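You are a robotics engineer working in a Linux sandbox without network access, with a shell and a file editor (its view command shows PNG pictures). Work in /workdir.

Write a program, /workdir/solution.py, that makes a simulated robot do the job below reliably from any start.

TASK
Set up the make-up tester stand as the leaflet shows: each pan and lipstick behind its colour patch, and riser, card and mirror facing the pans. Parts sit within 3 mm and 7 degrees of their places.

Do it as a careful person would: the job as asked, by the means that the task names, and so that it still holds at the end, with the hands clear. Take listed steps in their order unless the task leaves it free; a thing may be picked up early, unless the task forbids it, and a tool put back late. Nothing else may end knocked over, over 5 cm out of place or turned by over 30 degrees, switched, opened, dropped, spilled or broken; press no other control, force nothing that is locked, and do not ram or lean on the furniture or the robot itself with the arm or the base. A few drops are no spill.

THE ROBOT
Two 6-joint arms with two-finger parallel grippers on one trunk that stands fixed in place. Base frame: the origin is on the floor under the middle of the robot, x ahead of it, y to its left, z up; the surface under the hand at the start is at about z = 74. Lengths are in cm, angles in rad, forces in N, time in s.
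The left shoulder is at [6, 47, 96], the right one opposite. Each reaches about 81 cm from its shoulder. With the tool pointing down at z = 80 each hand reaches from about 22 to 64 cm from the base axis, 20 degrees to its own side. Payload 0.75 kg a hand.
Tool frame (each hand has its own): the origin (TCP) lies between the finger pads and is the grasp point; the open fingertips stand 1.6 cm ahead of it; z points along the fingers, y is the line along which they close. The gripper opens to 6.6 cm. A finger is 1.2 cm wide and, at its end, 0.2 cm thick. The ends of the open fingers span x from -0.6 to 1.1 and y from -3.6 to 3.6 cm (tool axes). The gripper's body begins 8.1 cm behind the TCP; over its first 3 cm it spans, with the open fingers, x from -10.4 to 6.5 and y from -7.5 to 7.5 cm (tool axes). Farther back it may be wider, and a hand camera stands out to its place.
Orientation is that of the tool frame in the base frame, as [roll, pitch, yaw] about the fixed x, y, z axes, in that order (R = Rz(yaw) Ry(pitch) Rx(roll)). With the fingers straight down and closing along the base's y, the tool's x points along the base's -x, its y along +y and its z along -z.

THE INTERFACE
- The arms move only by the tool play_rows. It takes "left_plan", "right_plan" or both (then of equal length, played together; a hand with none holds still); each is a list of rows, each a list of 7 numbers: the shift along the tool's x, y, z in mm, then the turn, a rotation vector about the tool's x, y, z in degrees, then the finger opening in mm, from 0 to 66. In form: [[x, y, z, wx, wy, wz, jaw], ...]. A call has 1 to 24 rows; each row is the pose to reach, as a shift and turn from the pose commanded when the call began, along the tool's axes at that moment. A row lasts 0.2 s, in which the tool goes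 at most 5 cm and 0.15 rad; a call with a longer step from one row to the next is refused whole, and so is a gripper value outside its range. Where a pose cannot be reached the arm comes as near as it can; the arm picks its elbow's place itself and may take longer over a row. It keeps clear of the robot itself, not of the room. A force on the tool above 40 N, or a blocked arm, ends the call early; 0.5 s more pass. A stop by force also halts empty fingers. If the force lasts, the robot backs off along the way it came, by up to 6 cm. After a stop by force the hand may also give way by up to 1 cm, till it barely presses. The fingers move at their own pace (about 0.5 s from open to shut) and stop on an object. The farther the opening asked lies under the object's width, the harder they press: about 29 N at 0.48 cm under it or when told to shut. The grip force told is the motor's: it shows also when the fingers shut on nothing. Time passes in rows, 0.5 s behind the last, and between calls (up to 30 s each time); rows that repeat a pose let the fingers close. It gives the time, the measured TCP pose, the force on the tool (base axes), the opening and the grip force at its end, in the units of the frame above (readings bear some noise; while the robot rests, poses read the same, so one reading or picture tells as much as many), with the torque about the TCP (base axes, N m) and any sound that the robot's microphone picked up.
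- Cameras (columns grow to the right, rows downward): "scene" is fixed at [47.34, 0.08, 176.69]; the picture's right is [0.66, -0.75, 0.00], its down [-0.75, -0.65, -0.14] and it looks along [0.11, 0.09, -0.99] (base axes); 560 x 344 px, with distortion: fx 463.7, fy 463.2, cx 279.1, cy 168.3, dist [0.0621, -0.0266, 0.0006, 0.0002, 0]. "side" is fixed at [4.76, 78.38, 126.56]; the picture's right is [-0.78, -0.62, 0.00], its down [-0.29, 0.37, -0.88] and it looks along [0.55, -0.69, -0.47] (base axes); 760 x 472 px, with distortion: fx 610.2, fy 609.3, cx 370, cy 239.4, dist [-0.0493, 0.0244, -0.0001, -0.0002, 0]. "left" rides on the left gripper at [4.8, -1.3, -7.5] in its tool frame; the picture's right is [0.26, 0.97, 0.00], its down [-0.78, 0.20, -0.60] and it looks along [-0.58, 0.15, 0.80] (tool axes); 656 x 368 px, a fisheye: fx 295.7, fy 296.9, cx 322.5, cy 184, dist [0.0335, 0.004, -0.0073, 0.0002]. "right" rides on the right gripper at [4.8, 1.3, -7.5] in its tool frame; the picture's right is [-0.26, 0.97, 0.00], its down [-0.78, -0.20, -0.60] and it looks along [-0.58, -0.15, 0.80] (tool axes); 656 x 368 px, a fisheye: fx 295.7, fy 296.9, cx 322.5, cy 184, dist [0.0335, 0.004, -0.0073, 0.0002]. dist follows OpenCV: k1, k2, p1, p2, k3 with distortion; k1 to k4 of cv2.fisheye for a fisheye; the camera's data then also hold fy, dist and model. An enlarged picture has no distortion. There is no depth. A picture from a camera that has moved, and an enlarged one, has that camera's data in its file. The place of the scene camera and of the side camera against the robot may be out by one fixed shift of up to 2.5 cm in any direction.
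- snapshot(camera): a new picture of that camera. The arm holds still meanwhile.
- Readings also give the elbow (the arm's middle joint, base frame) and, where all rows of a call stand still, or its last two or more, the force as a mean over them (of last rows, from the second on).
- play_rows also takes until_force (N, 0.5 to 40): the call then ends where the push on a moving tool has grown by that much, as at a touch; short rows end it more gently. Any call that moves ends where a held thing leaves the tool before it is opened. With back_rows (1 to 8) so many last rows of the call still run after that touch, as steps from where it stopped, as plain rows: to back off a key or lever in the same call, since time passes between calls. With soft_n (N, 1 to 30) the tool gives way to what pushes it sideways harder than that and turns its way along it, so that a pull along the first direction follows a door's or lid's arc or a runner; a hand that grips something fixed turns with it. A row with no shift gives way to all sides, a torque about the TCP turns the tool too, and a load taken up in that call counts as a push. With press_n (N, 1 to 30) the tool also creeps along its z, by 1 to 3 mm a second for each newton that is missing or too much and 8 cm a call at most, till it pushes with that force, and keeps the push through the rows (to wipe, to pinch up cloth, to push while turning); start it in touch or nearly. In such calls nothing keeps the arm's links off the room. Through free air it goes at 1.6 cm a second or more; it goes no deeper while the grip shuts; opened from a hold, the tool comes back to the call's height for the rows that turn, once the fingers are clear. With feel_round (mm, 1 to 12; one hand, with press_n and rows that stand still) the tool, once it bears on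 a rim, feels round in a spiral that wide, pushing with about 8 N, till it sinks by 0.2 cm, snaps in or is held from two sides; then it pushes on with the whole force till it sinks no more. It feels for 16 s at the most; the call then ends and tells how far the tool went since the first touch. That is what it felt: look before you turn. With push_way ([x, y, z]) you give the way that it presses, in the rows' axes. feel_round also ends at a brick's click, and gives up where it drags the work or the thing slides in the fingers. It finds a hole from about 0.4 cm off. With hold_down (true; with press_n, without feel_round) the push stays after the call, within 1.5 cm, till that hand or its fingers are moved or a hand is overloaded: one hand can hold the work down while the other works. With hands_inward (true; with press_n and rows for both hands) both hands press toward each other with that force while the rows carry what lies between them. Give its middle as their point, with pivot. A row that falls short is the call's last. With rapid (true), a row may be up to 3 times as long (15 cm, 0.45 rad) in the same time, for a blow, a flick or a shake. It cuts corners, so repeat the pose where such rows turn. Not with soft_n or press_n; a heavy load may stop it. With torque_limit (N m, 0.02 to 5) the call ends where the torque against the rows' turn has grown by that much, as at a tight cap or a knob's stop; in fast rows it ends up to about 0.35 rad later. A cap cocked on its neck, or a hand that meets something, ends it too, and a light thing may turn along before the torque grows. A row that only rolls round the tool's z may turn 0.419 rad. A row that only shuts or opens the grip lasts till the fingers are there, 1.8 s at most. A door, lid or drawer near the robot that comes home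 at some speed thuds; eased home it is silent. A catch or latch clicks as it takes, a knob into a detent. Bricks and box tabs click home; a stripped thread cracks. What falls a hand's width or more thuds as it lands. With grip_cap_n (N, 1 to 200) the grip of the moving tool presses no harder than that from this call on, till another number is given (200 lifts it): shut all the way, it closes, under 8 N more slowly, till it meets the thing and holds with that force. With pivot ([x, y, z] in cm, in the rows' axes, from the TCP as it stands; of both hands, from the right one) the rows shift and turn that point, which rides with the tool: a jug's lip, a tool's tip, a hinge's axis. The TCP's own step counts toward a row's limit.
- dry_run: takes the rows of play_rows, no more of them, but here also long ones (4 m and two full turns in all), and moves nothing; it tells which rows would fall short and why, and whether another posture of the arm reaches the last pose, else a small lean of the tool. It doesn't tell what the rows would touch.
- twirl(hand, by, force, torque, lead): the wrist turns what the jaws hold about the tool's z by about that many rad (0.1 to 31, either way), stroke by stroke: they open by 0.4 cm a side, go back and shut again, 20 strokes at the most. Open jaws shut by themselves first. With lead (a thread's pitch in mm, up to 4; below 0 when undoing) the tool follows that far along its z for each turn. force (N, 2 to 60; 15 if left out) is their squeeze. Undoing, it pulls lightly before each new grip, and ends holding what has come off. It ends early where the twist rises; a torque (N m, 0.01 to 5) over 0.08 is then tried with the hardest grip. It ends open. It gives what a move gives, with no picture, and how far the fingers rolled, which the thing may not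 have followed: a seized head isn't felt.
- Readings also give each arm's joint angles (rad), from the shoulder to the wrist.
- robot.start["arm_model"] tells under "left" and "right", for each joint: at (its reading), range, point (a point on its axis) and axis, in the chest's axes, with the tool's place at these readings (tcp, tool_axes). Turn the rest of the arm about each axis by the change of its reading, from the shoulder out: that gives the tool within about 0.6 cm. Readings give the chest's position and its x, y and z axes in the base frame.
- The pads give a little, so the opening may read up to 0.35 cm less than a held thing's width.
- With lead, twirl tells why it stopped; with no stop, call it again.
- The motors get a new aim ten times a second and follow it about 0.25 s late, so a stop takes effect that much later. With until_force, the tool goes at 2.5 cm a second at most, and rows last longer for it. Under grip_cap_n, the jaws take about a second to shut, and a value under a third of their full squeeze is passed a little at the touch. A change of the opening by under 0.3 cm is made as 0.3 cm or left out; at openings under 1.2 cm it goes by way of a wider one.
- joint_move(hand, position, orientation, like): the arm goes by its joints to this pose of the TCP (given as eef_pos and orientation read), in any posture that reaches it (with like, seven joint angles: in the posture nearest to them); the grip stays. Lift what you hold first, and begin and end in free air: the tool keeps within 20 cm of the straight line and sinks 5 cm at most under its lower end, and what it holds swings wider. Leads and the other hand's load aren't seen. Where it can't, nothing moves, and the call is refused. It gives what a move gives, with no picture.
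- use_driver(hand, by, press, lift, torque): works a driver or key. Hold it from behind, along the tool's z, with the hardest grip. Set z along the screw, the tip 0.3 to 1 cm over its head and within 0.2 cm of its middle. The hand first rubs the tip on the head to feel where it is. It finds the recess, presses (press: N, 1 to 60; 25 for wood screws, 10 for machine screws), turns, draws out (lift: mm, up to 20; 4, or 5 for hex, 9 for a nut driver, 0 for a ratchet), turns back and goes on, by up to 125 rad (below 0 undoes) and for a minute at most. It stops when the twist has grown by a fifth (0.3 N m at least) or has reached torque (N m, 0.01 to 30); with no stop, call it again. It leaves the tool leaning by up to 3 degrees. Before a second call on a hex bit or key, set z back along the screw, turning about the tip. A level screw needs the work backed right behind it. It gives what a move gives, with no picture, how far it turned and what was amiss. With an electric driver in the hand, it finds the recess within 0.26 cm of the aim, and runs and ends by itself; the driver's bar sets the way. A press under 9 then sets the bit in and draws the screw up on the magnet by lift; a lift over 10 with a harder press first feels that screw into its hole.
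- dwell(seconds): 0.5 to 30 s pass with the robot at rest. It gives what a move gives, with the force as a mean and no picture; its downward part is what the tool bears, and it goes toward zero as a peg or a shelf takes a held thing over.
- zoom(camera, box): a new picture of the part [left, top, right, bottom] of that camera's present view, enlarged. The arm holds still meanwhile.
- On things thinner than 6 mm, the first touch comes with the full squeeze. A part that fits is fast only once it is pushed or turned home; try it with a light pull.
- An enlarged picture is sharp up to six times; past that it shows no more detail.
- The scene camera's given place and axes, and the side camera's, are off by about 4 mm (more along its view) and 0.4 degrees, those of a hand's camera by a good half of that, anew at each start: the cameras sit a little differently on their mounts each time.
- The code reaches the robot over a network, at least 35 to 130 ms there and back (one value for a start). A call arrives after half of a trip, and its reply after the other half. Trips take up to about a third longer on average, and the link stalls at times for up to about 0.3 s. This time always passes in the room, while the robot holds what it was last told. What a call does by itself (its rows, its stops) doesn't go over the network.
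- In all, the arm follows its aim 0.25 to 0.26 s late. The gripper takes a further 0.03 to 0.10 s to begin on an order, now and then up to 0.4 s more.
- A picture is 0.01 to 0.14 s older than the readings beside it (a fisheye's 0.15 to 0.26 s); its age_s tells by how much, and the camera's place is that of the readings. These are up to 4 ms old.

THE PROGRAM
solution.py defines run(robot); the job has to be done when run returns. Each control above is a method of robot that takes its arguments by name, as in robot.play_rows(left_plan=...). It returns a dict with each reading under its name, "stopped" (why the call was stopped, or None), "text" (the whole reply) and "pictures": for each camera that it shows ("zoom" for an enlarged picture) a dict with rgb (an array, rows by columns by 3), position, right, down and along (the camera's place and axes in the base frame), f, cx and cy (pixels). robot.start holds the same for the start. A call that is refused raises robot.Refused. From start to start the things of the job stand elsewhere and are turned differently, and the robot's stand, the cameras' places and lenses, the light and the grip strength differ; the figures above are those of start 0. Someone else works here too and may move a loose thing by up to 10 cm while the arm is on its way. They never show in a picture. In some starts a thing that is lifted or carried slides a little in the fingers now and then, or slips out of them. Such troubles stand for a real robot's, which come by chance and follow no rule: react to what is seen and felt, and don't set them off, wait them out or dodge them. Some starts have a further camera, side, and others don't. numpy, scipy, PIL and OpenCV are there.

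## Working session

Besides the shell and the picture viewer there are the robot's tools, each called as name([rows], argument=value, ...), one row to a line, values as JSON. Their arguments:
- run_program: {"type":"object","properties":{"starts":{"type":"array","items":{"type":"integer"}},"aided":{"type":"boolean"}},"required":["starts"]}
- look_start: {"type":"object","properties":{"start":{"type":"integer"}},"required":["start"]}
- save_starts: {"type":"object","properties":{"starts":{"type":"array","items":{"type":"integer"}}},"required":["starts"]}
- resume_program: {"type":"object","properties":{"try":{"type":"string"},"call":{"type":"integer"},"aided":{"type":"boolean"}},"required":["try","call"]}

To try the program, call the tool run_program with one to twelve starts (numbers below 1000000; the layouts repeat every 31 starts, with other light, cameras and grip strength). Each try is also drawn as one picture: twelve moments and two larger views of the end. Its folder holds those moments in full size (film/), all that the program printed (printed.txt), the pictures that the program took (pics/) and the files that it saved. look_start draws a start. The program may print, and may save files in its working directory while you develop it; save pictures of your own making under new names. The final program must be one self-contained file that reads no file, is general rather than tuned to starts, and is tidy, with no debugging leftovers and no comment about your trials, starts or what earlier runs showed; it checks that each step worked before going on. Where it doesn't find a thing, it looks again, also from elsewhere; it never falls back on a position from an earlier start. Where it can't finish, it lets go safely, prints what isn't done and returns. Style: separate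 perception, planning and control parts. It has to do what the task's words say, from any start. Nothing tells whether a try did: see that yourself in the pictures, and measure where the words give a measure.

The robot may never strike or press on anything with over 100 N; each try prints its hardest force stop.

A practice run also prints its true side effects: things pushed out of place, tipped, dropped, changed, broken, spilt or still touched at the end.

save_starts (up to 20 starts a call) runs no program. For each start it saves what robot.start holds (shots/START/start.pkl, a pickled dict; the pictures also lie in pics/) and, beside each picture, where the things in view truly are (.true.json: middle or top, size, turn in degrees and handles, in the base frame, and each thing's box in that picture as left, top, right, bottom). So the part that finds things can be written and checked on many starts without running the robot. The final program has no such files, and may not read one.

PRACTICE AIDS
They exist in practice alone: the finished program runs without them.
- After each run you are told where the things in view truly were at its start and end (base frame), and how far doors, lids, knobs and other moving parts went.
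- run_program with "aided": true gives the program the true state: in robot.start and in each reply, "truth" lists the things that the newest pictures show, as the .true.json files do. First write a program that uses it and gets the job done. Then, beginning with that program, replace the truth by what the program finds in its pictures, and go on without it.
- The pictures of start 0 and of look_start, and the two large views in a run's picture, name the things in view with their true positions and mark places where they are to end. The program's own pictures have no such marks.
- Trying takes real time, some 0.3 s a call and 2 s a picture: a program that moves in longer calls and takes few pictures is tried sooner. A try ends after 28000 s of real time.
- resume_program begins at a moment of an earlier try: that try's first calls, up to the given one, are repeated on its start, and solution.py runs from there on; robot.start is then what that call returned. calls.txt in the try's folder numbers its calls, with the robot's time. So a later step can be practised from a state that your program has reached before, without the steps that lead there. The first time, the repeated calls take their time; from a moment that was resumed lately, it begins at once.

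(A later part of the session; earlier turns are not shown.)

```bash
cd /workdir && cat src/p00_head.py src/p10_geometry.py src/p20_parts.py src/p25_things.py
```

```text
"""Sets up the make-up tester stand in the order of its leaflet."""
import contextlib
import functools
import itertools
import math
from dataclasses import dataclass, field, replace

import cv2
import numpy as np
from scipy.spatial import ConvexHull
from scipy.spatial.transform import Rotation

TABLE_Z = 74.0

# Colour of a top face under white balance, then the range of shading that it shows.
COLOURS = {
    'table': ((0.39, 0.57, 0.58), 0.25, 1.3),
    'glass': ((0.39, 0.57, 0.58), 0.2, 1.3),
    'white': ((1.00, 1.00, 1.00), 0.5, 1.7),
    'shade': ((0.55, 0.58, 0.58), 0.4, 1.35),
    'black': ((0.20, 0.21, 0.21), 0.1, 1.4),
    'brass': ((0.90, 0.78, 0.37), 0.2, 1.5),
    'wood': ((0.85, 0.65, 0.42), 0.25, 1.2),
    'blue': ((0.26, 0.43, 0.77), 0.14, 1.3),
    'brown': ((0.50, 0.34, 0.24), 0.14, 1.3),
    'gold': ((0.92, 0.75, 0.30), 0.14, 1.3),
    'green': ((0.30, 0.63, 0.36), 0.14, 1.3),
    'grey': ((0.49, 0.51, 0.53), 0.14, 1.3),
    'orange': ((0.96, 0.55, 0.25), 0.14, 1.3),
    'pink': ((0.96, 0.65, 0.77), 0.14, 1.3),
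    'purple': ((0.52, 0.33, 0.70), 0.14, 1.3),
    'red': ((0.80, 0.22, 0.24), 0.14, 1.3),
    'rose': ((0.92, 0.50, 0.68), 0.14, 1.3),
    'card': ((0.95, 0.72, 0.82), 0.35, 1.2),
    'blush': ((0.88, 0.56, 0.69), 0.35, 1.2),
    'cream': ((0.92, 0.84, 0.81), 0.35, 1.2),
    'petrol': ((0.20, 0.50, 0.52), 0.25, 1.2),
    'hair': ((0.42, 0.33, 0.27), 0.14, 1.3),
}
COLOUR_INDEX = {name: index for index, name in enumerate(COLOURS)}


# ---------------------------------------------------------------------------
# Geometry: poses are 4 x 4 matrices, lengths are in cm
# ---------------------------------------------------------------------------

def rigid(rotation=None, shift=(0, 0, 0)):
    pose = np.eye(4)
    if rotation is not None:
        pose[:3, :3] = rotation
    pose[:3, 3] = shift
    return pose


def rotation_of(vector):
    return cv2.Rodrigues(np.asarray(vector, float))[0]


def vector_of(rotation):
    return Rotation.from_matrix(rotation[:3, :3]).as_rotvec()


def shifted(x=0.0, y=0.0, z=0.0):
    return rigid(None, (x, y, z))


def turned(axis, degrees):
    return rigid(rotation_of(np.eye(3)['xyz'.index(axis)] * np.radians(degrees)))


def turned_about(point, axis, degrees):
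    return shifted(*point) @ turned(axis, degrees) @ shifted(*np.negative(point))


def standing(x, y, yaw, z=TABLE_Z):
    return shifted(x, y, z) @ turned('z', yaw)


def inverse(pose):
    return rigid(pose[:3, :3].T, -pose[:3, :3].T @ pose[:3, 3])


def carry(pose, points):
    return np.asarray(points, float) @ pose[:3, :3].T + pose[:3, 3]


def twist(six):
    """The pose with the shift six[:3] and the rotation vector six[3:]."""
    return rigid(rotation_of(six[3:]), six[:3])


def six_of(pose):
    return np.r_[pose[:3, 3], vector_of(pose)]


def between(start, end, share):
    turn = rotation_of(share * vector_of(start[:3, :3].T @ end[:3, :3]))
    return rigid(start[:3, :3] @ turn, start[:3, 3] + share * (end[:3, 3] - start[:3, 3]))


def yaw_of(pose):
    return np.degrees(np.arctan2(pose[1, 0] - pose[0, 1], pose[0, 0] + pose[1, 1]))


def levelled(pose, like):
    """The pose like, shifted and turned on the level to where pose is."""
    return shifted(*pose[:2, 3], like[2, 3]) @ turned('z', yaw_of(pose @ inverse(like))) @ rigid(like[:3, :3])


def lean_of(pose):
    return np.degrees(np.arccos(np.clip(pose[2, 2], -1, 1)))


def wrapped(degrees, period=360):
    return (degrees + period / 2) % period - period / 2


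def length(vectors):
    return np.linalg.norm(vectors, axis=-1)


def unit(vectors):
    return vectors / np.maximum(length(vectors), 1e-9)[..., None]


class Solid:
    """A convex body of one colour."""

    def __init__(self, colour, points, outlined=True):
        self.colour, self.outlined = colour, outlined
        self.points = np.asarray(points, float)
        self.hull = ConvexHull(self.points)
        self.planes = np.unique(self.hull.equations.round(6) + 0.0, axis=0)

    def moved(self, pose):
        return Solid(self.colour, carry(pose, self.points), self.outlined)

    def edges(self):
        """Each edge as its two ends and the normals of its two faces."""
        normals = self.hull.equations[:, :3]
        for face, neighbours in enumerate(self.hull.neighbors):
            for corner, other in enumerate(neighbours):
                if other > face and normals[face] @ normals[other] < 0.9999:
                    ends = self.points[np.delete(self.hull.simplices[face], corner)]
                    yield ends[0], ends[1], normals[face], normals[other]


def block(colour, width, depth, low, high, at=(0, 0), outlined=True):
    corners = [(at[0] + a * width / 2, at[1] + b * depth / 2, z)
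               for a in (-1, 1) for b in (-1, 1) for z in (low, high)]
    return Solid(colour, corners, outlined)


def circle(radius, sides=20):
    angles = np.arange(sides) * 2 * np.pi / sides
    return radius * np.column_stack([np.cos(angles), np.sin(angles)])


def lathed(colour, profile, at=(0, 0), outlined=True):
    """A round body about an upright axis; profile lists (radius, height)."""
    return Solid(colour, [(*(point + at), z) for radius, z in profile for point in circle(radius)], outlined)


def rectangle(width, depth):
    return np.array([(-1, -1), (1, -1), (1, 1), (-1, 1)]) * (width / 2, depth / 2)


class Mark:
    """A flat convex outline on a face: a print or a hole. It lies in the x-y plane of its pose."""

    def __init__(self, colour, ground, outline, pose):
        self.colour, self.ground = colour, ground
        self.points = carry(pose, np.column_stack([outline, np.zeros(len(outline))]))
        self.outline, self.pose, self.normal = outline, pose, pose[:3, 2]

    def moved(self, pose):
        return Mark(self.colour, self.ground, self.outline, pose @ self.pose)


class Shape:
    """Solids and marks, with points sampled along all their edges."""

    def __init__(self, solids, marks=(), step=0.25):
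        self.solids, self.marks = list(solids), list(marks)
        rows = []
        for solid in self.solids:
            if solid.outlined:
                rows += [(*edge, solid.colour, None) for edge in solid.edges()]
        for mark in self.marks:
            for start, end in zip(mark.points, np.roll(mark.points, -1, axis=0)):
                outward = unit(np.cross(end - start, mark.normal))
                rows.append((start, end, mark.normal, outward, mark.colour, mark.ground))
        samples = []
        for start, end, first, second, colour, ground in rows:
            count = max(1, round(length(end - start) / step))
            for share in (np.arange(count) + 0.5) / count:
                samples.append([*(start + share * (end - start)), *unit(end - start), *first, *second,
                                COLOUR_INDEX[colour], COLOUR_INDEX.get(ground, -1)])
        samples = np.array(samples).reshape(-1, 14)
        self.edge_points, self.edge_ways, self.first, self.second = np.split(samples[:, :12], 4, axis=1)
        self.inner, self.outer = samples[:, 12:].T.astype(int)
        self.points = np.vstack([solid.points for solid in self.solids])
        low, high = self.points.min(0), self.points.max(0)
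        self.middle, self.radius = (low + high) / 2, length(high - low) / 2
        self.planes = np.vstack([solid.planes for solid in self.solids])
        self.first_planes = np.cumsum([0, *(len(solid.planes) for solid in self.solids[:-1])])
        self.areas = np.array([solid.hull.area * (solid.outlined + 1e-6) for solid in self.solids])
        self.fillers = self.scattered(120)

    def scattered(self, count):
        """Points strewn through the solids."""
        random = np.random.default_rng(0)
        solids = [self.solids[index] for index in random.choice(len(self.solids), count, p=self.areas / self.areas.sum())]
        weights = [random.dirichlet(np.full(len(solid.points), 2 / len(solid.points))) for solid in solids]
        return np.array([(0.85 * weight + 0.15 / len(weight)) @ solid.points for weight, solid in zip(weights, solids)])

    def probes(self):
        """The corners, and points about half a centimetre apart along all edges."""
        points = np.vstack([self.points, *(np.linspace(start, end, int(length(end - start) / 0.5) + 2)
                                           for solid in self.solids for start, end, _, _ in solid.edges())])
        return points[np.unique(np.round(points / 0.3), axis=0, return_index=True)[1]]

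    def first_hit(self, origin, rays):
        """How far along each ray (of unit length) the shape is met, and the colour there."""
        depth, colour = np.full(len(rays), np.inf), np.full(len(rays), -1)
        along = rays @ (self.middle - origin)
        near = np.flatnonzero(length(self.middle - origin) ** 2 - along ** 2 < self.radius ** 2)
        for solid in self.solids if len(near) else ():
            slope = rays[near] @ solid.planes[:, :3].T
            slope[np.abs(slope) < 1e-12] = 1e-12
            reach = -(solid.planes[:, :3] @ origin + solid.planes[:, 3]) / slope
            entry = np.where(slope < 0, reach, 0).max(1)
            hit = (entry > 0) & (entry < np.where(slope > 0, reach, np.inf).min(1)) & (entry < depth[near])
            depth[near[hit]], colour[near[hit]] = entry[hit], COLOUR_INDEX[solid.colour]
        for mark in self.marks if len(near) else ():
            height = (origin - mark.points[0]) @ mark.normal
            if height > 0:
                reach = height / np.maximum(-rays[near] @ mark.normal, 1e-9)
                inward = np.cross(mark.normal, np.roll(mark.points, -1, axis=0) - mark.points)
                inside = (origin + reach[:, None] * rays[near]) @ inward.T > (mark.points * inward).sum(1)
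                colour[near[inside.all(1) & (np.abs(reach - depth[near]) < 0.05)]] = COLOUR_INDEX[mark.colour]
        return depth, colour

    def distance(self, points):
        """A lower bound of the least distance of the points from the shape; below 0 if one is inside."""
        heights = self.planes[:, :3] @ points.T + self.planes[:, 3:]
        return np.maximum.reduceat(heights, self.first_planes).min()


def gap_between(shape, pose, other, other_pose, within=3.0):
    """About the gap between two bodies, as far as it is less than within."""
    relative = inverse(other_pose) @ pose
    middle = carry(relative, shape.middle[None])
    if length(middle[0] - other.middle) > shape.radius + other.radius + within \
            or other.distance(middle) > shape.radius + within:
        return within
    gap = min(within, other.distance(carry(relative, shape.probes)))
    if gap < other.radius:
        gap = min(gap, shape.distance(carry(inverse(relative), other.probes)))
    return gap


# ---------------------------------------------------------------------------
# The kit. A part's x runs to the right and its y to the back, as seen from its front.
# ---------------------------------------------------------------------------

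PLATE_TOP = 1.6
COLUMNS = (-9.5, -5.5, -1.5, 2.5)
PAN_ROWS = ((-1.1, ('pink', 'purple', 'blue', 'green')), (-5.6, ('grey', 'gold', 'orange', 'brown')))
LIPSTICK_ROW = ('red', 'rose', 'orange', 'purple')
RISER_AT, SLOT_AT, SOCKET_AT = (-3.5, 3.5), (-3.5, 7.0), (8.6, 3.6)
BIG_TUBE_AT, SMALL_TUBE_AT = (6.8, -4.8), (10.3, -2.2)


def white_block(width, depth, low, high, at=(0, 0)):
    """Only the top of a white block stands out; its sides fade into their shadow."""
    return block('white', width, depth, high - 0.02, high, at), block('shade', width, depth, low, high - 0.02, at, False)


def base_shape():
    solids = [*white_block(24, 16.4, 0, PLATE_TOP), *white_block(13, 1.5, PLATE_TOP, 3.0, SLOT_AT),
              block('brass', 2.35, 2.35, PLATE_TOP, 3.57, SOCKET_AT),
              lathed('brass', [(0.94, PLATE_TOP), (0.94, 4.2)], BIG_TUBE_AT),
              lathed('brass', [(0.74, PLATE_TOP), (0.74, 4.2)], SMALL_TUBE_AT)]
    solids += [lathed('brass', [(0.35, PLATE_TOP), (0.35, 2.2), (0.2, 2.4)], (RISER_AT[0] + side, RISER_AT[1]))
               for side in (-6, 6)]
    marks = [Mark(colour, 'white', rectangle(2.4, 0.55), shifted(x, y - 1.9, PLATE_TOP + 0.005))
             for y, colours in PAN_ROWS for x, colour in zip(COLUMNS, colours)]
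    return Shape(solids, marks)


def pan_shape(colour):
    return Shape([block(colour, 2.67, 2.67, 0, 1.45)], step=0.12)


def lipstick_shape(colour):
    return Shape([block(colour, 1.86, 1.86, 0, 4.14), lathed('brass', [(0.735, 4.14), (0.735, 5.55)]),
                  lathed(colour, [(0.61, 5.55), (0.61, 6.3), (0.43, 7.0), (0.15, 7.3)])], step=0.15)


def riser_shape():
    marks = [Mark(colour, 'black', rectangle(2.03, 1.15), shifted(x - RISER_AT[0], -1.705, 1.75) @ turned('x', 90))
             for x, colour in zip(COLUMNS, LIPSTICK_ROW)]
    return Shape([block('black', 16, 3.4, 0, 2.78)], marks)


def card_shape():
    corners = rectangle(12, 13) + (0, 6.5)
    prints = [('card', corners)]
    for colour, radius, middle in (('blush', 4.85, (-3.65, 1.65)), ('cream', 4.05, (4.05, 1.35))):
        blob = np.clip(circle(radius, 40) + middle, corners[0], corners[2])
        prints.append((colour, blob[ConvexHull(blob).vertices]))
    return Shape([block('white', 12, 0.3, 0, 13.4)],
                 [Mark(colour, 'white', outline, shifted(0, -0.155, 0.4) @ turned('x', 90)) for colour, outline in prints])


def mirror_shape():
    disc = [(x, side * 0.325, 9.9 + z) for side in (-1, 1) for x, z in circle(2.88, 32)]
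    glass = Mark('glass', 'brass', circle(2.6, 32), shifted(0, -0.33, 9.9) @ turned('x', 90))
    return Shape([block('brass', 0.8, 0.8, 0, 7.05), Solid('brass', disc)], [glass], step=0.15)


def big_brush_shape():
    return Shape([lathed('pink', [(0.6, 0), (0.6, 7.8)]), lathed('brass', [(0.64, 7.8), (0.64, 9.8)]),
                  lathed('hair', [(0.64, 9.8), (1.14, 10.6), (1.27, 11.5), (1.0, 12.4), (0.3, 12.9)])], step=0.15)


def slim_brush_shape():
    return Shape([lathed('petrol', [(0.38, 0), (0.38, 8.8)]), lathed('brass', [(0.43, 8.8), (0.43, 10.8)]),
                  lathed('hair', [(0.43, 10.8), (0.47, 11.6), (0.15, 12.5)])], step=0.15)


def holder_shape():
    return Shape([block('wood', 15.6, 3.96, 0, 3.0)])


def foot_shape():
    return Shape([block('wood', 10, 4, 0, 0.6), block('wood', 10, 1.6, 0.6, 2.4)])


def leaflet_shape():
    return Shape([block('white', 42, 0.3, low, high, (0, 0.15), high < 20).moved(turned('x', -15))
                  for low, high in ((0.1, 3), (3, 12), (12, 31.2))], step=0.5)


TABLE = (Shape([block('table', 200, 200, -3, 0, outlined=False)]), shifted(50, 0, TABLE_Z))
WALL = Shape([block('white', 120, 2, 0, 60, (0, 14.5), False)])
TRUNK = (Shape([block('black', 34, 130, 0, 11, outlined=False)]), shifted(2, 0, TABLE_Z))
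FOREARM = Shape([block('black', 5.5, 5.5, -26, 2.5, outlined=False)])
SPOT = Shape([lathed('table', [(3.2, 0.5), (3.2, 4)], outlined=False)])
FINGERTIP, WIDEST = np.array([0.38, 0.0, 1.7]), 6.6


@functools.lru_cache(maxsize=2)
def palm_shape(side):
    """The gripper without its fingers, in the tool's axes; side is the sign of the camera's y."""
    return Shape([block('black', 5.4, 15, -11, -8.1, (0.15, 0), False),
                  block('black', 2.8, 2.8, -9.7, -6.9, (5.3, 1.4 * side), False),
                  block('black', 5.6, 6, -14, -8.1, (-7.8, 0), False),
                  block('black', 10, 6, -14, -10, (-2, 0), False), block('black', 6, 6, -22, -11, outlined=False)])


@functools.lru_cache(maxsize=64)
def finger_shape(opening):
    """Both fingers in the tool's axes; only their wedges are outlined."""
    solids = []
    for side in (-1, 1):
        wedge = [(x, y, 1.7) for x in (-0.12, 0.88) for y in (0.027, 0.196)]
        wedge += [(x, y, -3.5) for x in (-1.22, 1.98) for y in (0.497, 2.27)]
        root = [(x, y, z) for x, z in ((-1.3, -3.4), (2.1, -3.4), (-2.2, -4.2), (2.95, -4.2), (-2.2, -8.1), (2.4, -8.1),
                                       (2.95, -5.4)) for y in (0.49, 2.55)]
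        solids += [Solid('black', [(x, side * (opening / 2 + y), z) for x, y, z in corners], corners is wedge)
                   for corners in (wedge, root)]
    return Shape(solids, step=0.15)


SMALL = 5.0  # the radius of the largest thing that may be mistaken for a piece of another


def clash(*bodies):
    return gap_between(*bodies) < -0.4


class Thing:
    """Something in the room. It lies at offset from its parent: another thing, an arm, or None for the world.

    credit counts the views that bore it out there since it was found, less those that did not.
    """
    done, strayed, seats, stand, fallen = False, False, (), None, None

    def __init__(self, name, shape, period=360, parent=None, offset=None):
        self.name, self.shape, self.period = name, shape, period
        self.parent, self.offset = parent, offset
        self.doubt, self.play, self.yaws = 0.1, 2, np.arange(0, period, 15 if shape.radius < SMALL else 7.5)
        self.credit, self.sought, self.front_evidence, self.lost_at = 0, False, 0.0, None

    @property
    def pose(self):
        if self.parent is None:
            return self.offset
        return None if self.parent.pose is None else self.parent.pose @ self.offset

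    def put(self, pose, parent=None):
        self.parent, self.offset = parent, pose if parent is None else inverse(parent.pose) @ pose

    def lose(self):
        self.strayed, self.sought = self.strayed or self.credit > 0 or self.parent is not None, False
        self.lost_at, self.parent, self.offset = self.place, None, None

    @property
    def place(self):
        """Where it is, or was last known to be."""
        return self.root.lost_at if self.pose is None else self.pose[:3, 3]

    @property
    def expected(self):
        """The pose from which a fit starts."""
        return self.pose

    @property
    def root(self):
        """The thing that stands on the table and bears this one."""
        return self.parent.root if isinstance(self.parent, Thing) else self

    @property
    def spread(self):
        """How far it may lie on its parent from where it is known, in its own axes. In a hole it may lean by play."""
        turn = math.degrees(self.doubt / max(self.shape.radius, 3))
        if self.parent is None:
            return level_spread(self.pose, self.doubt, turn)
        return spread(self.doubt, self.doubt, 0.07, self.play, 1.5, max(turn, 1.5) * (self.period > 45))

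    @property
    def rests(self):
        """Each attitude in which it may be on the table, with the yaws to try; one that was lost may have fallen."""
        toppled = self.fallen is not None and (self.strayed or self.stand is not None)
        return [(np.eye(4), self.yaws)] * (self.stand is None) + [(self.fallen, np.arange(0, 360, 8))] * toppled

    @property
    def turns(self):
        """The turns after which it looks the same."""
        return [turned('z', yaw) for yaw in range(0, 360, self.period)]


@dataclass(eq=False)
class Seat:
    """A place for a part: a pose in the axes of host, or of the world if that is None, sunk in by depth.

    slant tells by how many degrees the part is meant to lean there, within the play of its hole.
    """
    host: Thing
    offset: np.ndarray
    depth: float = 0.0
    slant: float = 0.0

    @property
    def pose(self):
        return self.offset if self.host is None else self.host.pose @ self.offset

    def turned(self, turn):
        return Seat(self.host, self.offset @ turn, self.depth)

    def slanted(self, degrees):
        return Seat(self.host, self.offset @ turned('x', degrees), self.depth, abs(degrees))

    def raised(self, height):
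        """The part's pose when drawn up by height: along its own axis out of a hole, straight up off a top."""
        return self.pose @ shifted(z=height) if self.depth else shifted(z=height) @ self.pose


@dataclass(eq=False)
class Grasp:
    """A pose of the tool in a part's axes, and the part's width there.

    A part beyond an upright grasp is approached with a lean (degrees about its x) and tipped toward the robot.
    """
    pose: np.ndarray
    width: float
    cost: float
    lean: float = 0.0

    @property
    def opening(self):
        """How wide the fingers are on their way in."""
        return min(self.width + 2 + 4.4 * abs(math.sin(math.radians(self.lean))), WIDEST)

    def entry(self):
        """The tool's pose in the axes of the part before that is tipped."""
        return turned_about(carry(self.pose, FINGERTIP), 'x', self.lean) @ self.pose

    def tipping(self):
        return turned_about((0, -2 * np.sign(self.lean), -0.6), 'x', 0.62 * self.lean)


def grasp_at(tip, heading, tilt, width, cost):
    """The fingertips at tip, closing across heading and pointing along it by tilt from straight down."""
    pose = shifted(*tip) @ turned('z', heading) @ turned('y', 180 - tilt) @ shifted(*-FINGERTIP)
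    return Grasp(pose, width, cost)


def low_grasps(height, width, tilts, best_tilt, headings=(0,), cost=0.0):
    """Grasps on a part's upright axis with the fingers' lowest corner at height."""
    return [grasp_at((0, 0, height + 0.5 * abs(math.sin(math.radians(tilt)))), heading, tilt, width,
                     cost + abs(tilt - best_tilt) / 40 + 0.5 * (tilt < 0)) for heading in headings for tilt in tilts]


def lipstick_grasps():
    """By the flats of its case or, where there is no room for that, from any side by its round collar."""
    return low_grasps(2.3, 1.86, range(-40, 61, 5), 25) + low_grasps(4.7, 1.47, range(0, 71, 10), 25, range(0, 90, 15), 4)


def card_grasps():
    upright = [grasp_at((x, 0, z), heading, tilt, 0.3, abs(x) / 12 + (11.5 - z) / 10 + abs(tilt) / 120)
               for x in (-4.5, -2.5, 0, 2.5, 4.5) for z in (11.5, 9.0) for heading in (0, 180) for tilt in range(-90, 91, 15)]
    return upright + [Grasp(grasp.pose, grasp.width, grasp.cost + 0.5 + abs(lean) / 15, lean)
                      for grasp in upright if carry(grasp.pose, FINGERTIP)[2] > 11 and grasp.pose[2, 2] < -0.6
                      for lean in range(-42, 43, 7) if lean]


def mirror_grasps():
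    on_stem = [grasp_at((0, 0, z), heading, tilt, 0.8, abs(tilt - 45) / 60 + abs(z - 5) / 5)
               for z in (4, 5, 6) for heading in (0, 90, 180, 270) for tilt in (-75, -60, -45, *range(35, 90, 7))]
    on_disc = [grasp_at(carry(turned('z', heading) @ turned('y', -tilt), (0, 0, 0.8)) + (0, 0, 9.9), heading, tilt,
                        0.65, 0.5 + abs(tilt) / 120) for heading in (0, 180) for tilt in range(-90, 91, 15)]
    return on_stem + on_disc


def brush_grasps(width):
    return [grasp_at((0, 0, z), 0, tilt, width, abs(tilt - 40) / 60 + abs(z - 5) / 6 + 0.5 * (tilt < 0))
            for z in (4, 5, 6, 7.3) for tilt in (-60, -45, *range(30, 80, 6))]


def lying(height, lean=90):
    """The attitude of a part that has fallen on its back."""
    return shifted(z=height) @ turned('x', -lean)


class Part(Thing):
    """A thing that belongs at the seat home. One that cannot stand alone waits at the seat stand."""

    def __init__(self, name, shape, period, grasps, home, stand=None, fallen=None):
        super().__init__(name, shape, period, *((stand.host, stand.offset) if stand else ()))
        self.grasps, self.home, self.stand, self.fallen = grasps, home, stand, fallen
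        self.seats = [seat for seat in (home, stand) if seat]
        self.slants, self.failed, self.seated = (0,), set(), None

    def lose(self):
        super().lose()
        self.seated = None

    @property
    def done(self):
        return self.seated is not None and self.parent is self.home.host

    @property
    def expected(self):
        return rigid(self.pose[:3, :3], self.seated.pose[:3, 3]) if self.done else self.pose

    @property
    def seat(self):
        """Where it rests now."""
        depth = max([seat.depth for seat in self.seats if seat.host is self.parent], default=0)
        return Seat(self.parent, self.offset, depth)


class Scene:
    """All things of the job, with the parts in the leaflet's order."""

    def __init__(self):
        base, leaflet = Thing('base', base_shape()), Thing('leaflet', leaflet_shape())
        holder, foot = Thing('holder', holder_shape()), Thing('foot', foot_shape())
        pans = [Part(f'{colour} pan', pan_shape(colour), 90, low_grasps(0.62, 2.67, range(-25, 41, 5), 15),
                     Seat(base, shifted(x, y, PLATE_TOP - 0.5), 0.5))
                for y, colours in PAN_ROWS for x, colour in reversed(list(zip(COLUMNS, colours)))]
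        riser = Part('riser', riser_shape(), 360, low_grasps(1.0, 3.4, range(-45, 46, 5), 10, (0, 180)),
                     Seat(base, shifted(*RISER_AT, PLATE_TOP), 0.8))
        card = Part('card', card_shape(), 360, card_grasps(), Seat(base, shifted(*SLOT_AT, 1.75), 1.25),
                    Seat(foot, shifted(0, 0, 0.6), 1.8))
        lipsticks = [Part(f'{colour} lipstick', lipstick_shape(colour), 90, lipstick_grasps(),
                          Seat(riser, shifted(x - RISER_AT[0], 0, 1.38), 1.4), fallen=lying(0.93))
                     for x, colour in reversed(list(zip(COLUMNS, LIPSTICK_ROW)))]
        mirror = Part('mirror', mirror_shape(), 360, mirror_grasps(), Seat(base, shifted(*SOCKET_AT, 1.8), 1.77),
                      Seat(holder, shifted(4.7, 0, 0.4), 2.6), lying(0.4))
        brushes = [Part('big brush', big_brush_shape(), 18, brush_grasps(1.2), Seat(base, shifted(*BIG_TUBE_AT, PLATE_TOP), 2.6),
                        Seat(holder, shifted(-5.5, 0, 0.4), 2.6), lying(0.6, 86.7)),
                   Part('slim brush', slim_brush_shape(), 18, brush_grasps(0.76), Seat(base, shifted(*SMALL_TUBE_AT, PLATE_TOP), 2.6),
                        Seat(holder, shifted(-1.0, 0, 0.4), 2.6), lying(0.38))]
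        base.doubt, leaflet.yaws, card.play, card.slants = 0, np.arange(-105, -74, 5), 4, range(-9, 10, 3)
        self.base, self.leaflet, self.card, self.trodden = base, leaflet, card, {}
        self.parts = [*pans, riser, card, *lipsticks, mirror, *brushes]
        self.things = [base, leaflet, holder, foot, *self.parts]

    @property
    def missing(self):
        return [thing for thing in self.things if thing.parent is None and thing.pose is None]

    def settle(self, thing, pose):
        """Notes that a thing stands on the table at pose: there is table under it, and no small thing in its way."""
        for other in self.standing([thing]):
            if other.parent is None and other.shape.radius < SMALL and clash(thing.shape, pose, other.shape, other.pose):
                other.lose()
        thing.put(pose)
        thing.doubt, thing.credit = 0.6 * (thing is not self.base), math.inf if thing in (self.base, self.leaflet) else 0
        for one in (thing, *self.load(thing)):
            one.front_evidence = 0.0
        self.trodden[thing] = carry(pose, thing.shape.solids[0].points)[:, :2]

    def load(self, thing):
        """All things that sit in this one."""
        return [one for child in self.things if child.parent is thing for one in (child, *self.load(child))]

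    def assembly(self, thing):
        """The shape of a thing together with all that sits in it."""
        solids, marks = list(thing.shape.solids), list(thing.shape.marks)
        for child in self.things:
            if child.parent is thing:
                inner = self.assembly(child)
                solids += [solid.moved(child.offset) for solid in inner.solids]
                marks += [mark.moved(child.offset) for mark in inner.marks]
        return thing.shape if len(solids) == len(thing.shape.solids) else Shape(solids, marks)

    def standing(self, without=()):
        """The things whose place is known and that no hand holds."""
        return [thing for thing in self.things if thing not in without and thing.pose is not None and thing.root.parent is None]

    def bodies(self, without=()):
        return [(thing.shape, thing.pose) for thing in self.standing(without)]
```

```bash
cd /workdir && cat src/p30_vision.py src/p35_survey.py
```

```text
# ---------------------------------------------------------------------------
# Perception: pictures, and fitting known shapes to their edges
# ---------------------------------------------------------------------------

NEAR, FAR = (14, 8, 4, 3), (24, 14, 8, 4, 3)  # how many pixels off an edge is sought, round by round
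PALETTE = np.array([rgb for rgb, _, _ in COLOURS.values()], np.float32)
SHADES = np.array([shades for _, *shades in COLOURS.values()], np.float32)
GLOSSY = np.isin(list(COLOURS), [colour for _, row in PAN_ROWS for colour in row] + list(LIPSTICK_ROW))
CREASELESS = np.isin(list(COLOURS), ['black', 'brass'])
PALE = np.isin(list(COLOURS), ['white', 'shade'])
FAINT = np.isin(list(COLOURS), ['card', 'blush', 'cream'])  # told from their neighbours by little but a tint
PALE_WORTH = 0.3  # the edges of pale things are faint and easily taken for one another


def colour_misfit(pixels, colour, glint=0.0):
    """How unlike each pixel is to any shade of the colour with this index, whitened by glint; about 1 at the limit."""
    rgb, shades = (1 - glint) * PALETTE[colour] + glint, np.maximum(SHADES[colour], 0.5 * bool(glint))
    shade = np.clip((pixels * rgb).sum(-1) / (rgb * rgb).sum(-1), shades[..., 0], shades[..., 1])
    return length(pixels - shade[..., None] * rgb) / (0.025 + 0.07 * length(pixels))


def hue_step(first, second):
    return second / (second.sum(-1, keepdims=True) + 1e-6) - first / (first.sum(-1, keepdims=True) + 1e-6)


def likeness(pixels, colour):
    return 1 / (1 + (colour_misfit(pixels, colour) / 1.3) ** 4)


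def balance(rgb):
    """The gains that give the table its known colour or, if too little of it shows, make white things white."""
    pixels = cv2.blur(rgb.astype(np.float32), (5, 5))[::3, ::3].reshape(-1, 3)
    red, green, blue = pixels.T
    table = (green > 1.22 * red) & (blue > 1.17 * red) & (green > 35) & (np.abs(green - blue) < 0.16 * green)
    if table.mean() < 0.04:
        return 1 / np.maximum(np.median(pixels[pixels.min(1) >= np.percentile(pixels.min(1), 70)], axis=0), 1)
    lit = pixels[table & (green >= np.percentile(green[table], 30))]
    return PALETTE[COLOUR_INDEX['table']] / np.median(lit, axis=0)


def camera_pose(picture):
    axes = np.column_stack([picture['right'], picture['down'], picture['along']])
    return rigid(Rotation.from_matrix(axes).as_matrix(), picture['position'])


def box_around(picture, points):
    """The part of a camera's plain picture that holds the points, which are given in the camera's axes."""
    slant = np.arctan2(length(points[:, :2]), points[:, 2])
    radius = slant if picture.get('model') == 'fisheye' else np.tan(slant)
    pixels = unit(points[:, :2]) * radius[:, None] * picture['f'] + (picture['cx'], picture['cy'])
    size = np.array(picture['rgb'].shape[1::-1])
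    return [*np.clip(pixels.min(0), 0, size - 40).astype(int).tolist(), *np.clip(pixels.max(0), 40, size).astype(int).tolist()]


class View:
    """An enlarged picture, free of distortion; pose leads from the camera's axes to the world's."""

    def __init__(self, picture):
        self.pose = camera_pose(picture)
        self.focal, self.centre = picture['f'], np.array([picture['cx'], picture['cy']])
        self.size = np.array(picture['rgb'].shape[1::-1])
        self.image = cv2.GaussianBlur((picture['rgb'] * balance(picture['rgb'])).astype(np.float32), (0, 0), 1.0)
        self.maps, self.mapped = np.zeros((len(COLOURS), *(self.size[::-1] + 1) // 2 + 2), np.float32), set()

    def lens(self, points):
        """Pixels of points given in the camera's axes."""
        return points[..., :2] / np.maximum(points[..., 2:], 1e-3) * self.focal + self.centre

    def pixels(self, points):
        return self.lens(carry(inverse(self.pose), points))

    def shows(self, pixels, margin=3):
        return ((pixels >= margin) & (pixels < self.size - margin)).all(-1)

    def resolves(self, points, size):
        """Whether a thing of this radius at each of the points is near enough to be told from others."""
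        return self.focal / length(points - self.pose[:3, 3]) > (5.4 if size < 10 else 2)

    def sample(self, pixels):
        """The colours at an array of pixels."""
        flat = pixels.reshape(-1, 2).astype(np.float32)
        padded = np.resize(flat, (len(flat) // 1024 + 1, 1024, 2)) if len(flat) else np.zeros((1, 1, 2), np.float32)
        values = cv2.remap(self.image, padded, None, cv2.INTER_LINEAR, borderMode=cv2.BORDER_REPLICATE)
        return values.reshape(-1, 3)[:len(flat)].reshape(*pixels.shape[:-1], 3)

    def has(self, points, colour):
        """How well the picture has the colour with this index at each of the points, from 0 to 1."""
        for one in set(np.flatnonzero(np.bincount(np.ravel(colour) % len(COLOURS)))) - self.mapped:
            self.maps[one, 1:-1, 1:-1] = likeness(self.image[::2, ::2], one)
            self.mapped.add(one)
        cells = np.clip(self.pixels(points) / 2 + 1.5, 0, np.array(self.maps.shape[:0:-1]) - 1).astype(int)
        return self.maps[colour, cells[..., 1], cells[..., 0]]


def cast(origin, rays, bodies):
    """Depth and colour of what each ray meets among bodies, which lists (shape, pose)."""
    depth, colour = np.full(len(rays), np.inf), np.full(len(rays), -1)
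    for shape, pose in bodies:
        hit, its_colour = shape.first_hit(carry(inverse(pose), origin), rays @ pose[:3, :3])
        nearer = hit < depth
        depth[nearer], colour[nearer] = hit[nearer], its_colour[nearer]
    return depth, colour


@dataclass
class Outline:
    """The points of a shape's edges that a view should show, in the shape's own axes."""
    points: np.ndarray
    outward: np.ndarray
    ways: np.ndarray
    inner: np.ndarray
    outer: np.ndarray


def visible_outline(view, shape, pose, others):
    """The shape's silhouette, the borders of its marks, and the creases between its lit tops and its darker sides."""
    eye = carry(inverse(pose), view.pose[:3, 3])
    sight = unit(shape.edge_points - eye)
    first, second = (sight * shape.first).sum(1), (sight * shape.second).sum(1)
    printed, rise = shape.outer >= 0, (shape.first - shape.second) @ pose[2, :3]
    crease = ~printed & (np.maximum(first, second) < -0.2) & (np.abs(rise) > 0.8) & ~CREASELESS[shape.inner]
    away = np.where(crease[:, None], np.sign(rise)[:, None] * (shape.second - shape.first),
                    shape.second + ~printed[:, None] * shape.first)
    chosen = np.where(printed, first < -0.15, crease | (first * second < 0))
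    chosen &= view.shows(view.pixels(carry(pose, shape.edge_points)))
    chosen &= np.abs((sight * shape.edge_ways).sum(1)) < 0.95
    points, ways, sight = shape.edge_points[chosen], shape.edge_ways[chosen], sight[chosen]
    outward = unit(np.cross(ways, sight))
    outward *= np.sign((outward * away[chosen]).sum(1))[:, None]
    reach = length(points - eye)
    rays = [unit(sight + side * outward * 1.5 / view.focal) @ pose[:3, :3].T for side in (0, 1, -1)]
    depth, colour = cast(view.pose[:3, 3], np.vstack(rays), [(shape, pose), *others])
    depth, colour = depth.reshape(3, -1), colour.reshape(3, -1)
    inner, outer = np.where(colour[2] < 0, shape.inner[chosen], colour[2]), colour[1]
    keep = (depth[0] > reach - 0.06) & (depth[1:] > reach * (1 - 10 / view.focal) - 0.3).all(0)
    keep &= crease[chosen] | (inner != outer)
    return Outline(points[keep], outward[keep], ways[keep], inner[keep], outer[keep])


def find_edges(view, outline, pose, search):
    """Looks across the outline for the step from its inner to its outer colour.

    Gives the pixels found, the normals there and a weight from 0 to 1 for each.
    """
    start, ahead, beside = (view.pixels(carry(pose, outline.points + 0.01 * step))
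                            for step in (0, outline.ways, outline.outward))
    way = unit(ahead - start)
    normal = way[:, ::-1] * (1, -1)
    normal *= np.sign((normal * (beside - start)).sum(1))[:, None]
    steps = np.arange(-search - 4, search + 5)
    line = start[:, None] + steps[:, None] * normal[:, None]
    profile = np.mean([view.sample(line + side * way[:, None]) for side in (-1.5, 0, 1.5)], axis=0)
    inside = (profile[:, :-8] + profile[:, 1:-7] + profile[:, 2:-6]) / 3
    outside = (profile[:, 8:] + profile[:, 7:-1] + profile[:, 6:-2]) / 3
    step = outside - inside
    slope = ((profile[:, 5:-3] - profile[:, 3:-5]) * unit(step)).sum(-1)
    inner, outer = outline.inner[:, None], outline.outer[:, None]
    fits_inner, fits_outer = colour_misfit(inside, inner), colour_misfit(outside, outer)
    glinting = 0.6 + np.minimum(colour_misfit(inside, inner, 0.45), colour_misfit(inside, inner, 0.85))
    fits_inner = np.where(GLOSSY[inner] & ~PALE[outer], np.minimum(fits_inner, glinting), fits_inner)
    contrast = (1 + 2 * FAINT[inner]) * length(step) / (0.1 + 0.1 * length(inside + outside))
    sameness = np.where(inner == outer, 15 * (length(outside) / (length(inside) + 0.01) - 0.82),
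                        3 * (fits_inner - colour_misfit(outside, inner)) + 1.5)
    tint = hue_step(PALETTE[inner], PALETTE[outer])
    tinted = (hue_step(inside, outside) * tint).sum(-1) / (length(tint) ** 2 + 1e-6)
    sameness = np.where(FAINT[inner], np.minimum(sameness, 3.2 - 8 * tinted), sameness)
    score = (np.minimum(contrast, 1) / (1 + (fits_inner / 1.6) ** 4) / (1 + np.exp(np.clip(sameness, -30, 30)))
             * np.where(outer >= 0, 0.35 + 0.65 / (1 + (fits_outer / 1.6) ** 4), 0.6))
    peak = np.zeros_like(slope, bool)
    peak[:, 1:-1] = (slope[:, 1:-1] >= slope[:, :-2]) & (slope[:, 1:-1] > slope[:, 2:])
    score *= peak * view.shows(line[:, 4:-4])
    best = np.argmax(score * np.exp(-0.5 * (steps[4:-4] / search) ** 2), axis=1).clip(1, 2 * search - 1)
    rows = np.arange(len(best))
    before, at, after = (slope[rows, best + side] for side in (-1, 0, 1))
    fraction = np.clip(0.5 * (before - after) / np.minimum(before - 2 * at + after, -1e-6), -0.5, 0.5)
    return start + (steps[4:-4][best] + fraction)[:, None] * normal, normal, score[rows, best]


def filling(view, shape, pose, others):
    """The share of a shape that the view should show, and how well the picture has its colours there."""
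    points, eye = carry(pose, shape.fillers), view.pose[:3, 3]
    rays = unit(points - eye)
    depth, colour = cast(eye, rays, [(shape, pose)])
    seen = view.shows(view.pixels(points)) & (cast(eye, rays, others)[0] > depth)
    plain = seen & (colour != COLOUR_INDEX['glass'])
    return seen.mean(), view.has(points[plain], colour[plain]).sum() / max(plain.sum(), 1)


def print_match(view, shape, pose, others):
    """How much more the shape's marks look like print than like their ground, from -1 to 1; 0 if none shows.

    Glass may show any colour, so it is known by not having that of its ground all over.
    """
    eye, votes = view.pose[:3, 3], []
    for mark in shape.marks:
        points = carry(pose, 0.5 * mark.points + 0.5 * mark.points.mean(0))
        rays = unit(points - eye)
        seen = (rays @ pose[:3, :3] @ mark.normal < -0.25) & (cast(eye, rays, others)[0] > length(points - eye))
        printed, ground = (view.has(points, COLOUR_INDEX[colour]) for colour in (mark.colour, mark.ground))
        printed = 1 - np.percentile(ground, 25) if mark.colour == 'glass' else printed
        votes += list(seen * view.shows(view.pixels(points)) * (printed - ground))
    return np.mean(votes)


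def spread(x=0.0, y=0.0, z=0.0, rx=0.0, ry=0.0, rz=0.0):
    """How far a pose may be off: columns of shifts (cm) and turns (given in degrees)."""
    sizes = np.r_[x, y, z, np.radians([rx, ry, rz])]
    return np.diag(sizes)[:, sizes > 0]


def moved_spread(columns, frame):
    """A spread given in the axes of frame, in the axes in which frame itself is given."""
    (x, y, z), turn = frame[:3, 3], frame[:3, :3] @ columns[3:]
    return np.vstack([frame[:3, :3] @ columns[:3] + np.array([(0, -z, y), (z, 0, -x), (-y, x, 0)]) @ turn, turn])


def level_spread(pose, shift, turn):
    """The spread, in its own axes, of a thing at pose that may slide and turn on the table."""
    return moved_spread(spread(shift, shift, rz=turn), rigid(pose[:3, :3].T))


@dataclass(eq=False)
class Fit:
    """A shape's pose, free within spread (its own axes) on the fit that carries it, and how well the pictures bear it out.

    Of the seen points of its outline, share lie on a matching edge. Of its body, shown should be in
    the pictures; fill tells how well the colour matches there.
    """
    shape: Shape
    pose: np.ndarray
    spread: np.ndarray = field(default_factory=spread)
    carrier: 'Fit' = None
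    seen: int = 0
    share: float = 0.0
    shown: float = 0.0
    fill: float = 0.0

    @property
    def in_view(self):
        return self.shown > 0.55 or self.shown > 0.3 and self.seen > 250

    @property
    def convincing(self):
        return self.seen >= 40 and self.share > 0.56 and self.fill > 0.55

    @property
    def gone(self):
        return self.seen >= 40 and self.share < 0.3 and self.share + self.fill < 0.5

    @property
    def good(self):
        return self.seen >= 20 and self.share > (min(0.45, 0.68 - 0.45 * self.fill) if self.fill > 0.25 else 0.75)


def pooled(fits):
    """The first of the fits, judged by how well the pictures bear out all of them."""
    seen, share, shown, fill, area = np.array([(fit.seen, fit.share, fit.shown, fit.fill, fit.shape.areas.sum()) for fit in fits]).T
    return replace(fits[0], seen=seen.sum(), share=np.average(share, weights=seen + 1e-6),
                   shown=np.average(shown, weights=area), fill=np.average(fill, weights=shown * area + 1e-6))


def fit_shapes(views, fits, others=(), riders=(), camera_spread=None, searches=(10, 6, 3, 3), start=0.0):
    """Moves the shapes, and the first view's camera within camera_spread (its own axes), onto the pictures' edges.

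    others are bodies that stand in the world, riders are bodies given in that camera's axes.
    start tells how far out along the columns of all the spreads the search begins.
    Gives how far the camera went along the columns of camera_spread, and the covariance of that.
    """
    def around(fit):
        return [*others, *((shape, views[0].pose @ pose) for shape, pose in riders),
                *((other.shape, other.pose) for other in fits if other is not fit)]

    def ground(fit):
        return fit.carrier.pose if fit.carrier else np.eye(4)

    def move():
        views[0].pose = camera @ twist(camera_spread @ state[camera_slot])
        for fit, origin in zip(fits, origins):
            fit.pose = ground(fit) @ origin @ twist(fit.spread @ state[slots[fit]])

    camera_spread = spread() if camera_spread is None else camera_spread
    bounds = np.cumsum([camera_spread.shape[1], *(fit.spread.shape[1] for fit in fits)])
    camera_slot, slots = slice(bounds[0]), {fit: slice(*pair) for fit, *pair in zip(fits, bounds, bounds[1:])}
    camera, origins, state = views[0].pose, [inverse(ground(fit)) @ fit.pose for fit in fits], np.zeros(bounds[-1]) + start
    move()
    for search in searches:
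        found = []
        for view, fit in itertools.product(views, fits):
            outline = visible_outline(view, fit.shape, fit.pose, around(fit))
            found.append((view, fit, outline, *find_edges(view, outline, fit.pose, search)))
        for tolerance in np.geomspace(0.8 * search, max(0.3 * search, 0.8), 4):
            information, pull, matches = np.eye(len(state)), -state, {fit: [] for fit in fits}
            for view, fit, outline, pixels, normal, weight in found:
                seen = carry(inverse(view.pose) @ fit.pose, outline.points)
                miss = ((pixels - view.lens(seen)) * normal).sum(1)
                slope = np.column_stack([normal, -(normal * seen[:, :2]).sum(1) / seen[:, 2]]) * view.focal / seen[:, 2:]
                slope, jacobian, link = np.hstack([slope, np.cross(seen, slope)]), np.zeros((len(seen), len(state))), fit
                if view is views[0]:
                    jacobian[:, camera_slot] = -slope @ camera_spread
                while link:
                    jacobian[:, slots[link]] = slope @ moved_spread(link.spread, inverse(view.pose) @ link.pose)
                    link = link.carrier
                telling = np.where(PALE[outline.inner], PALE_WORTH, 1)
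                trust = weight * telling ** (2 * (search > 6)) / (1 + (miss / tolerance) ** 2) ** 2 / (1.2 * tolerance) ** 2
                information += jacobian.T @ (trust[:, None] * jacobian)
                pull += jacobian.T @ (trust * miss)
                matches[fit].extend(zip(telling * (weight > 0.2) * (np.abs(miss) < 1.6), telling))
            state += np.linalg.solve(information, pull)
            move()
    for fit, matched in matches.items():
        shown, fill = np.transpose([filling(view, fit.shape, fit.pose, around(fit)) for view in views])
        fit.seen, fit.share = len(matched), np.divide(*np.sum([(0, 1e-6), *matched], axis=0))
        fit.shown, fit.fill = shown.max(), np.average(fill, weights=shown + 1e-6)
    return state[camera_slot], np.linalg.inv(information)[camera_slot, camera_slot]


WORK_AREA = np.array([(x, y, z) for x in (24, 84) for y in (-36, 60) for z in (TABLE_Z, TABLE_Z + 8)])


def ring_round(footprint, count=32):
    """Points on the table a little way round a footprint, and the outward direction at each."""
    rim = ConvexHull(np.vstack([footprint + step for step in circle(0.7, 8)]))
    rim = rim.points[np.r_[rim.vertices, rim.vertices[0]]]
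    along = np.r_[0, np.cumsum(length(np.diff(rim, axis=0)))]
    ring = np.column_stack([np.interp(np.linspace(0, along[-1], count + 1), along, column) for column in (*rim.T, 0 * along)])
    return (ring[1:] + ring[:-1]) / 2, np.cross(unit(np.diff(ring, axis=0)), (0, 0, 1))


def promise(view, shape, pose, ring, others):
    """How well the picture has a shape's colours, and table at the points ring, where nothing hides them."""
    (shown, fill), eye = filling(view, shape, pose, others), view.pose[:3, 3]
    free = view.shows(view.pixels(ring)) & (cast(eye, unit(ring - eye), [(shape, pose), *others])[0] > length(ring - eye))
    return (shown > 0.25) * fill * (view.has(ring[free], COLOUR_INDEX['table']).sum() + 0.7) / (free.sum() + 1)


def guesses(view, shape, rest, yaws, others):
    """The poses on the table, in the attitude rest, at which the picture best shows the shape's colours with table around."""
    rest = shifted(*-carry(rest, shape.solids[0].points.mean(0))[:2]) @ rest
    footprint, fillers, eye = carry(rest, shape.solids[0].points), carry(rest, shape.fillers[:40]), view.pose[:3, 3]
    size, (ring, outward) = length(footprint[:, :2]).max(), ring_round(footprint[:, :2])
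    frames = [turned('z', yaw) for yaw in yaws]
    sides = np.column_stack([circle(0.7, 8), np.full(8, 0.7)])
    colours = np.array([cast(80 * side, unit(fillers - 80 * side), [(shape, rest)])[1] for side in sides])
    commonest = np.array([[np.bincount(row).argmax()] for row in colours])

    step = 0.5 if size < 3 else 1.0
    grid = np.mgrid[WORK_AREA[0, 0]:WORK_AREA[-1, 0]:step, WORK_AREA[0, 1]:WORK_AREA[-1, 1]:step].reshape(2, -1).T
    places = np.column_stack([grid, np.full(len(grid), TABLE_Z)])
    places = places[view.resolves(places, size)]
    chief = np.flatnonzero(np.bincount(colours.ravel()) > 0.1 * colours.size)
    likely = np.zeros(len(places), bool)
    for height in np.percentile(fillers[:, 2], (40,) if size < 3 else (15, 50, 90)):
        points = places + (0, 0, height)
        coloured = np.flatnonzero(np.max([view.has(points, colour) for colour in chief], axis=0) > 0.4)
        likely[coloured] |= cast(eye, unit(points[coloured] - eye), others)[0] > length(points[coloured] - eye)
    places, scores, poses = places[likely], [], []
    edges = np.random.default_rng(0).choice(np.flatnonzero(shape.outer < 0), 100)
    first, second = (normals[edges] @ rest[:3, :3].T for normals in (shape.first, shape.second))
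    halo = carry(rest, shape.edge_points[edges]) + 0.5 * (first + second)
    for frame in frames:
        toward = unit(eye - places) @ frame[:3, :3]
        side = np.argmax(toward @ sides.T, axis=1)
        facing, rim = toward @ outward.T > -0.1, (toward @ first.T) * (toward @ second.T) < 0
        bare = view.has(places[:, None] + carry(frame, ring), COLOUR_INDEX['table'])
        spill = view.has(places[:, None] + carry(frame, halo), commonest[side])
        scores.append(view.has(places[:, None] + carry(frame, fillers), colours[side]).mean(1) ** 2
                      * (0.3 + (bare * facing).sum(1) / facing.sum(1)) * (1 - (spill * rim).sum(1) / (rim.sum(1) + 1)) ** 2)
    scores = np.array(scores)
    while len(poses) < 8 + size ** 2 and scores.max(initial=0) > 0.04:
        turn, place = np.unravel_index(np.argmax(scores), scores.shape)
        frame = shifted(*places[place]) @ frames[turn]
        poses.append((scores[turn, place] * promise(view, shape, frame @ rest, carry(frame, ring), others) ** 2, frame @ rest))
        alike = np.abs(wrapped(yaws - yaws[turn])) < (95 if size < 3 else 25)
        scores[np.ix_(alike, length(places - places[place]) < 1.2 + 0.08 * size)] = 0
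    poses.sort(key=lambda entry: -entry[0])
    return [pose for score, pose in poses[:int(5 + size ** 2 / 20)] if score > 0.0005]


def stands_free(view, fit, others):
    """Whether the picture shows the bare table round the foot of a fitted shape."""
    outline = visible_outline(view, fit.shape, fit.pose, others)
    points = carry(fit.pose, outline.points + 0.6 * outline.outward)
    low = (points[:, 2] < TABLE_Z + 3.2) & (outline.outer == COLOUR_INDEX['table'])
    return view.has(points[low], COLOUR_INDEX['table']).sum() > 0.6 * low.sum()


def merit(fit):
    return fit.fill * (fit.share - 0.35) * fit.seen ** 0.3


def mix_ups(shape, period):
    """Steps to the poses that a fit is apt to confuse: slid along or reversed for a long shape, turned a little for a square one."""
    if shape.radius > 7:
        return [shifted(x=slide * shape.radius) @ turned('z', yaw) for slide in np.linspace(-0.45, 0.45, 7) for yaw in (0, 180)]
    return [turned('z', yaw) for yaw in (30, 60) if period == 90]


def search(view, scene, thing, riders=(), camera_spread=None):
    """The best fit of a thing, with all that sits in it, anywhere on the table that the view shows; or None.

    With camera_spread the view's pose is refined along with it.
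    """
    def tried(pose):
        fit, view.pose = Fit(shape, pose, level_spread(pose, 1.5, 15)), start
        fit_shapes([view], [fit], [TABLE, *bodies], riders, camera_spread, searches)
        return fit, view.pose

    def refined(fit, camera):
        """Once more from there, with play for all that sits in the thing."""
        view.pose, fits = camera, {thing: Fit(thing.shape, fit.pose, fit.spread)}
        for one in scene.load(thing):
            fits[one] = Fit(one.shape, fits[one.parent].pose @ one.offset, one.spread, fits[one.parent])
        fit_shapes([view], list(fits.values()), [TABLE, *bodies], riders, camera_spread, searches[-4:])
        whole = not any(one.gone for one in fits.values())
        return replace(pooled(list(fits.values())), shape=shape) if whole else fit, view.pose

    def by_merit(entries):
        return sorted(entries, key=lambda entry: -merit(entry[0]))

    shape, bodies, start = scene.assembly(thing), scene.bodies([thing, *scene.load(thing)]), view.pose
    hiding, small = [*bodies, *((rider, start @ pose) for rider, pose in riders)], shape.radius < SMALL
    searches = (12, 7, 4, 3) if small else FAR
    found = [] if thing.pose is None else [refined(*tried(thing.pose))]
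    if not (found and found[0][0].share > 0.7):
        found = by_merit([*found, *(tried(pose) for rest in thing.rests for pose in guesses(view, shape, *rest, hiding))])
    if found and 0.3 < found[0][0].share < 0.8:
        found = by_merit([*found, *(tried(found[0][0].pose @ step) for step in mix_ups(shape, thing.period))])
    if not small:
        found[:2] = [refined(*entry) if entry[0].share > 0.25 else entry for entry in found[:2]]
    rivals = [body for body in bodies if small or body[0].radius > SMALL]
    for fit, view.pose in by_merit(found):
        if fit.convincing and fit.in_view and (thing is scene.base or stands_free(view, fit, [TABLE, *hiding])
                                               and not any(clash(shape, fit.pose, *body) for body in rivals)):
            return fit
    view.pose = start
    return None


def search_seats(view, scene, thing, riders):
    """Notes a lost thing if the view shows it at one of its seats."""
    for seat in thing.seats:
        if thing.strayed and seat.host.pose is not None:
            fit = Fit(thing.shape, seat.pose, spread(0.3, 0.3, 0.3, 3, 3, 3))
            fit_shapes([view], [fit], [TABLE, *scene.bodies([thing])], riders, searches=NEAR)
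            if fit.convincing and fit.in_view:
                thing.put(fit.pose, seat.host)


def search_all(view, scene, riders=()):
    """Notes every missing thing that the view shows: the larger first, and among equals the most convincing."""
    for thing in scene.missing:
        search_seats(view, scene, thing, riders)
    for size in sorted({round(thing.shape.radius) for thing in scene.missing}, reverse=True):
        fits = {thing: fit for thing in scene.missing
                if round(thing.shape.radius) == size and (fit := search(view, scene, thing, riders))}
        for thing in sorted(fits, key=lambda thing: -merit(fits[thing])):
            clashes = any(clash(thing.shape, fits[thing].pose, *body) for body in scene.bodies())
            fit = search(view, scene, thing, riders) if clashes else fits[thing]
            if fit:
                scene.settle(thing, fit.pose)
```

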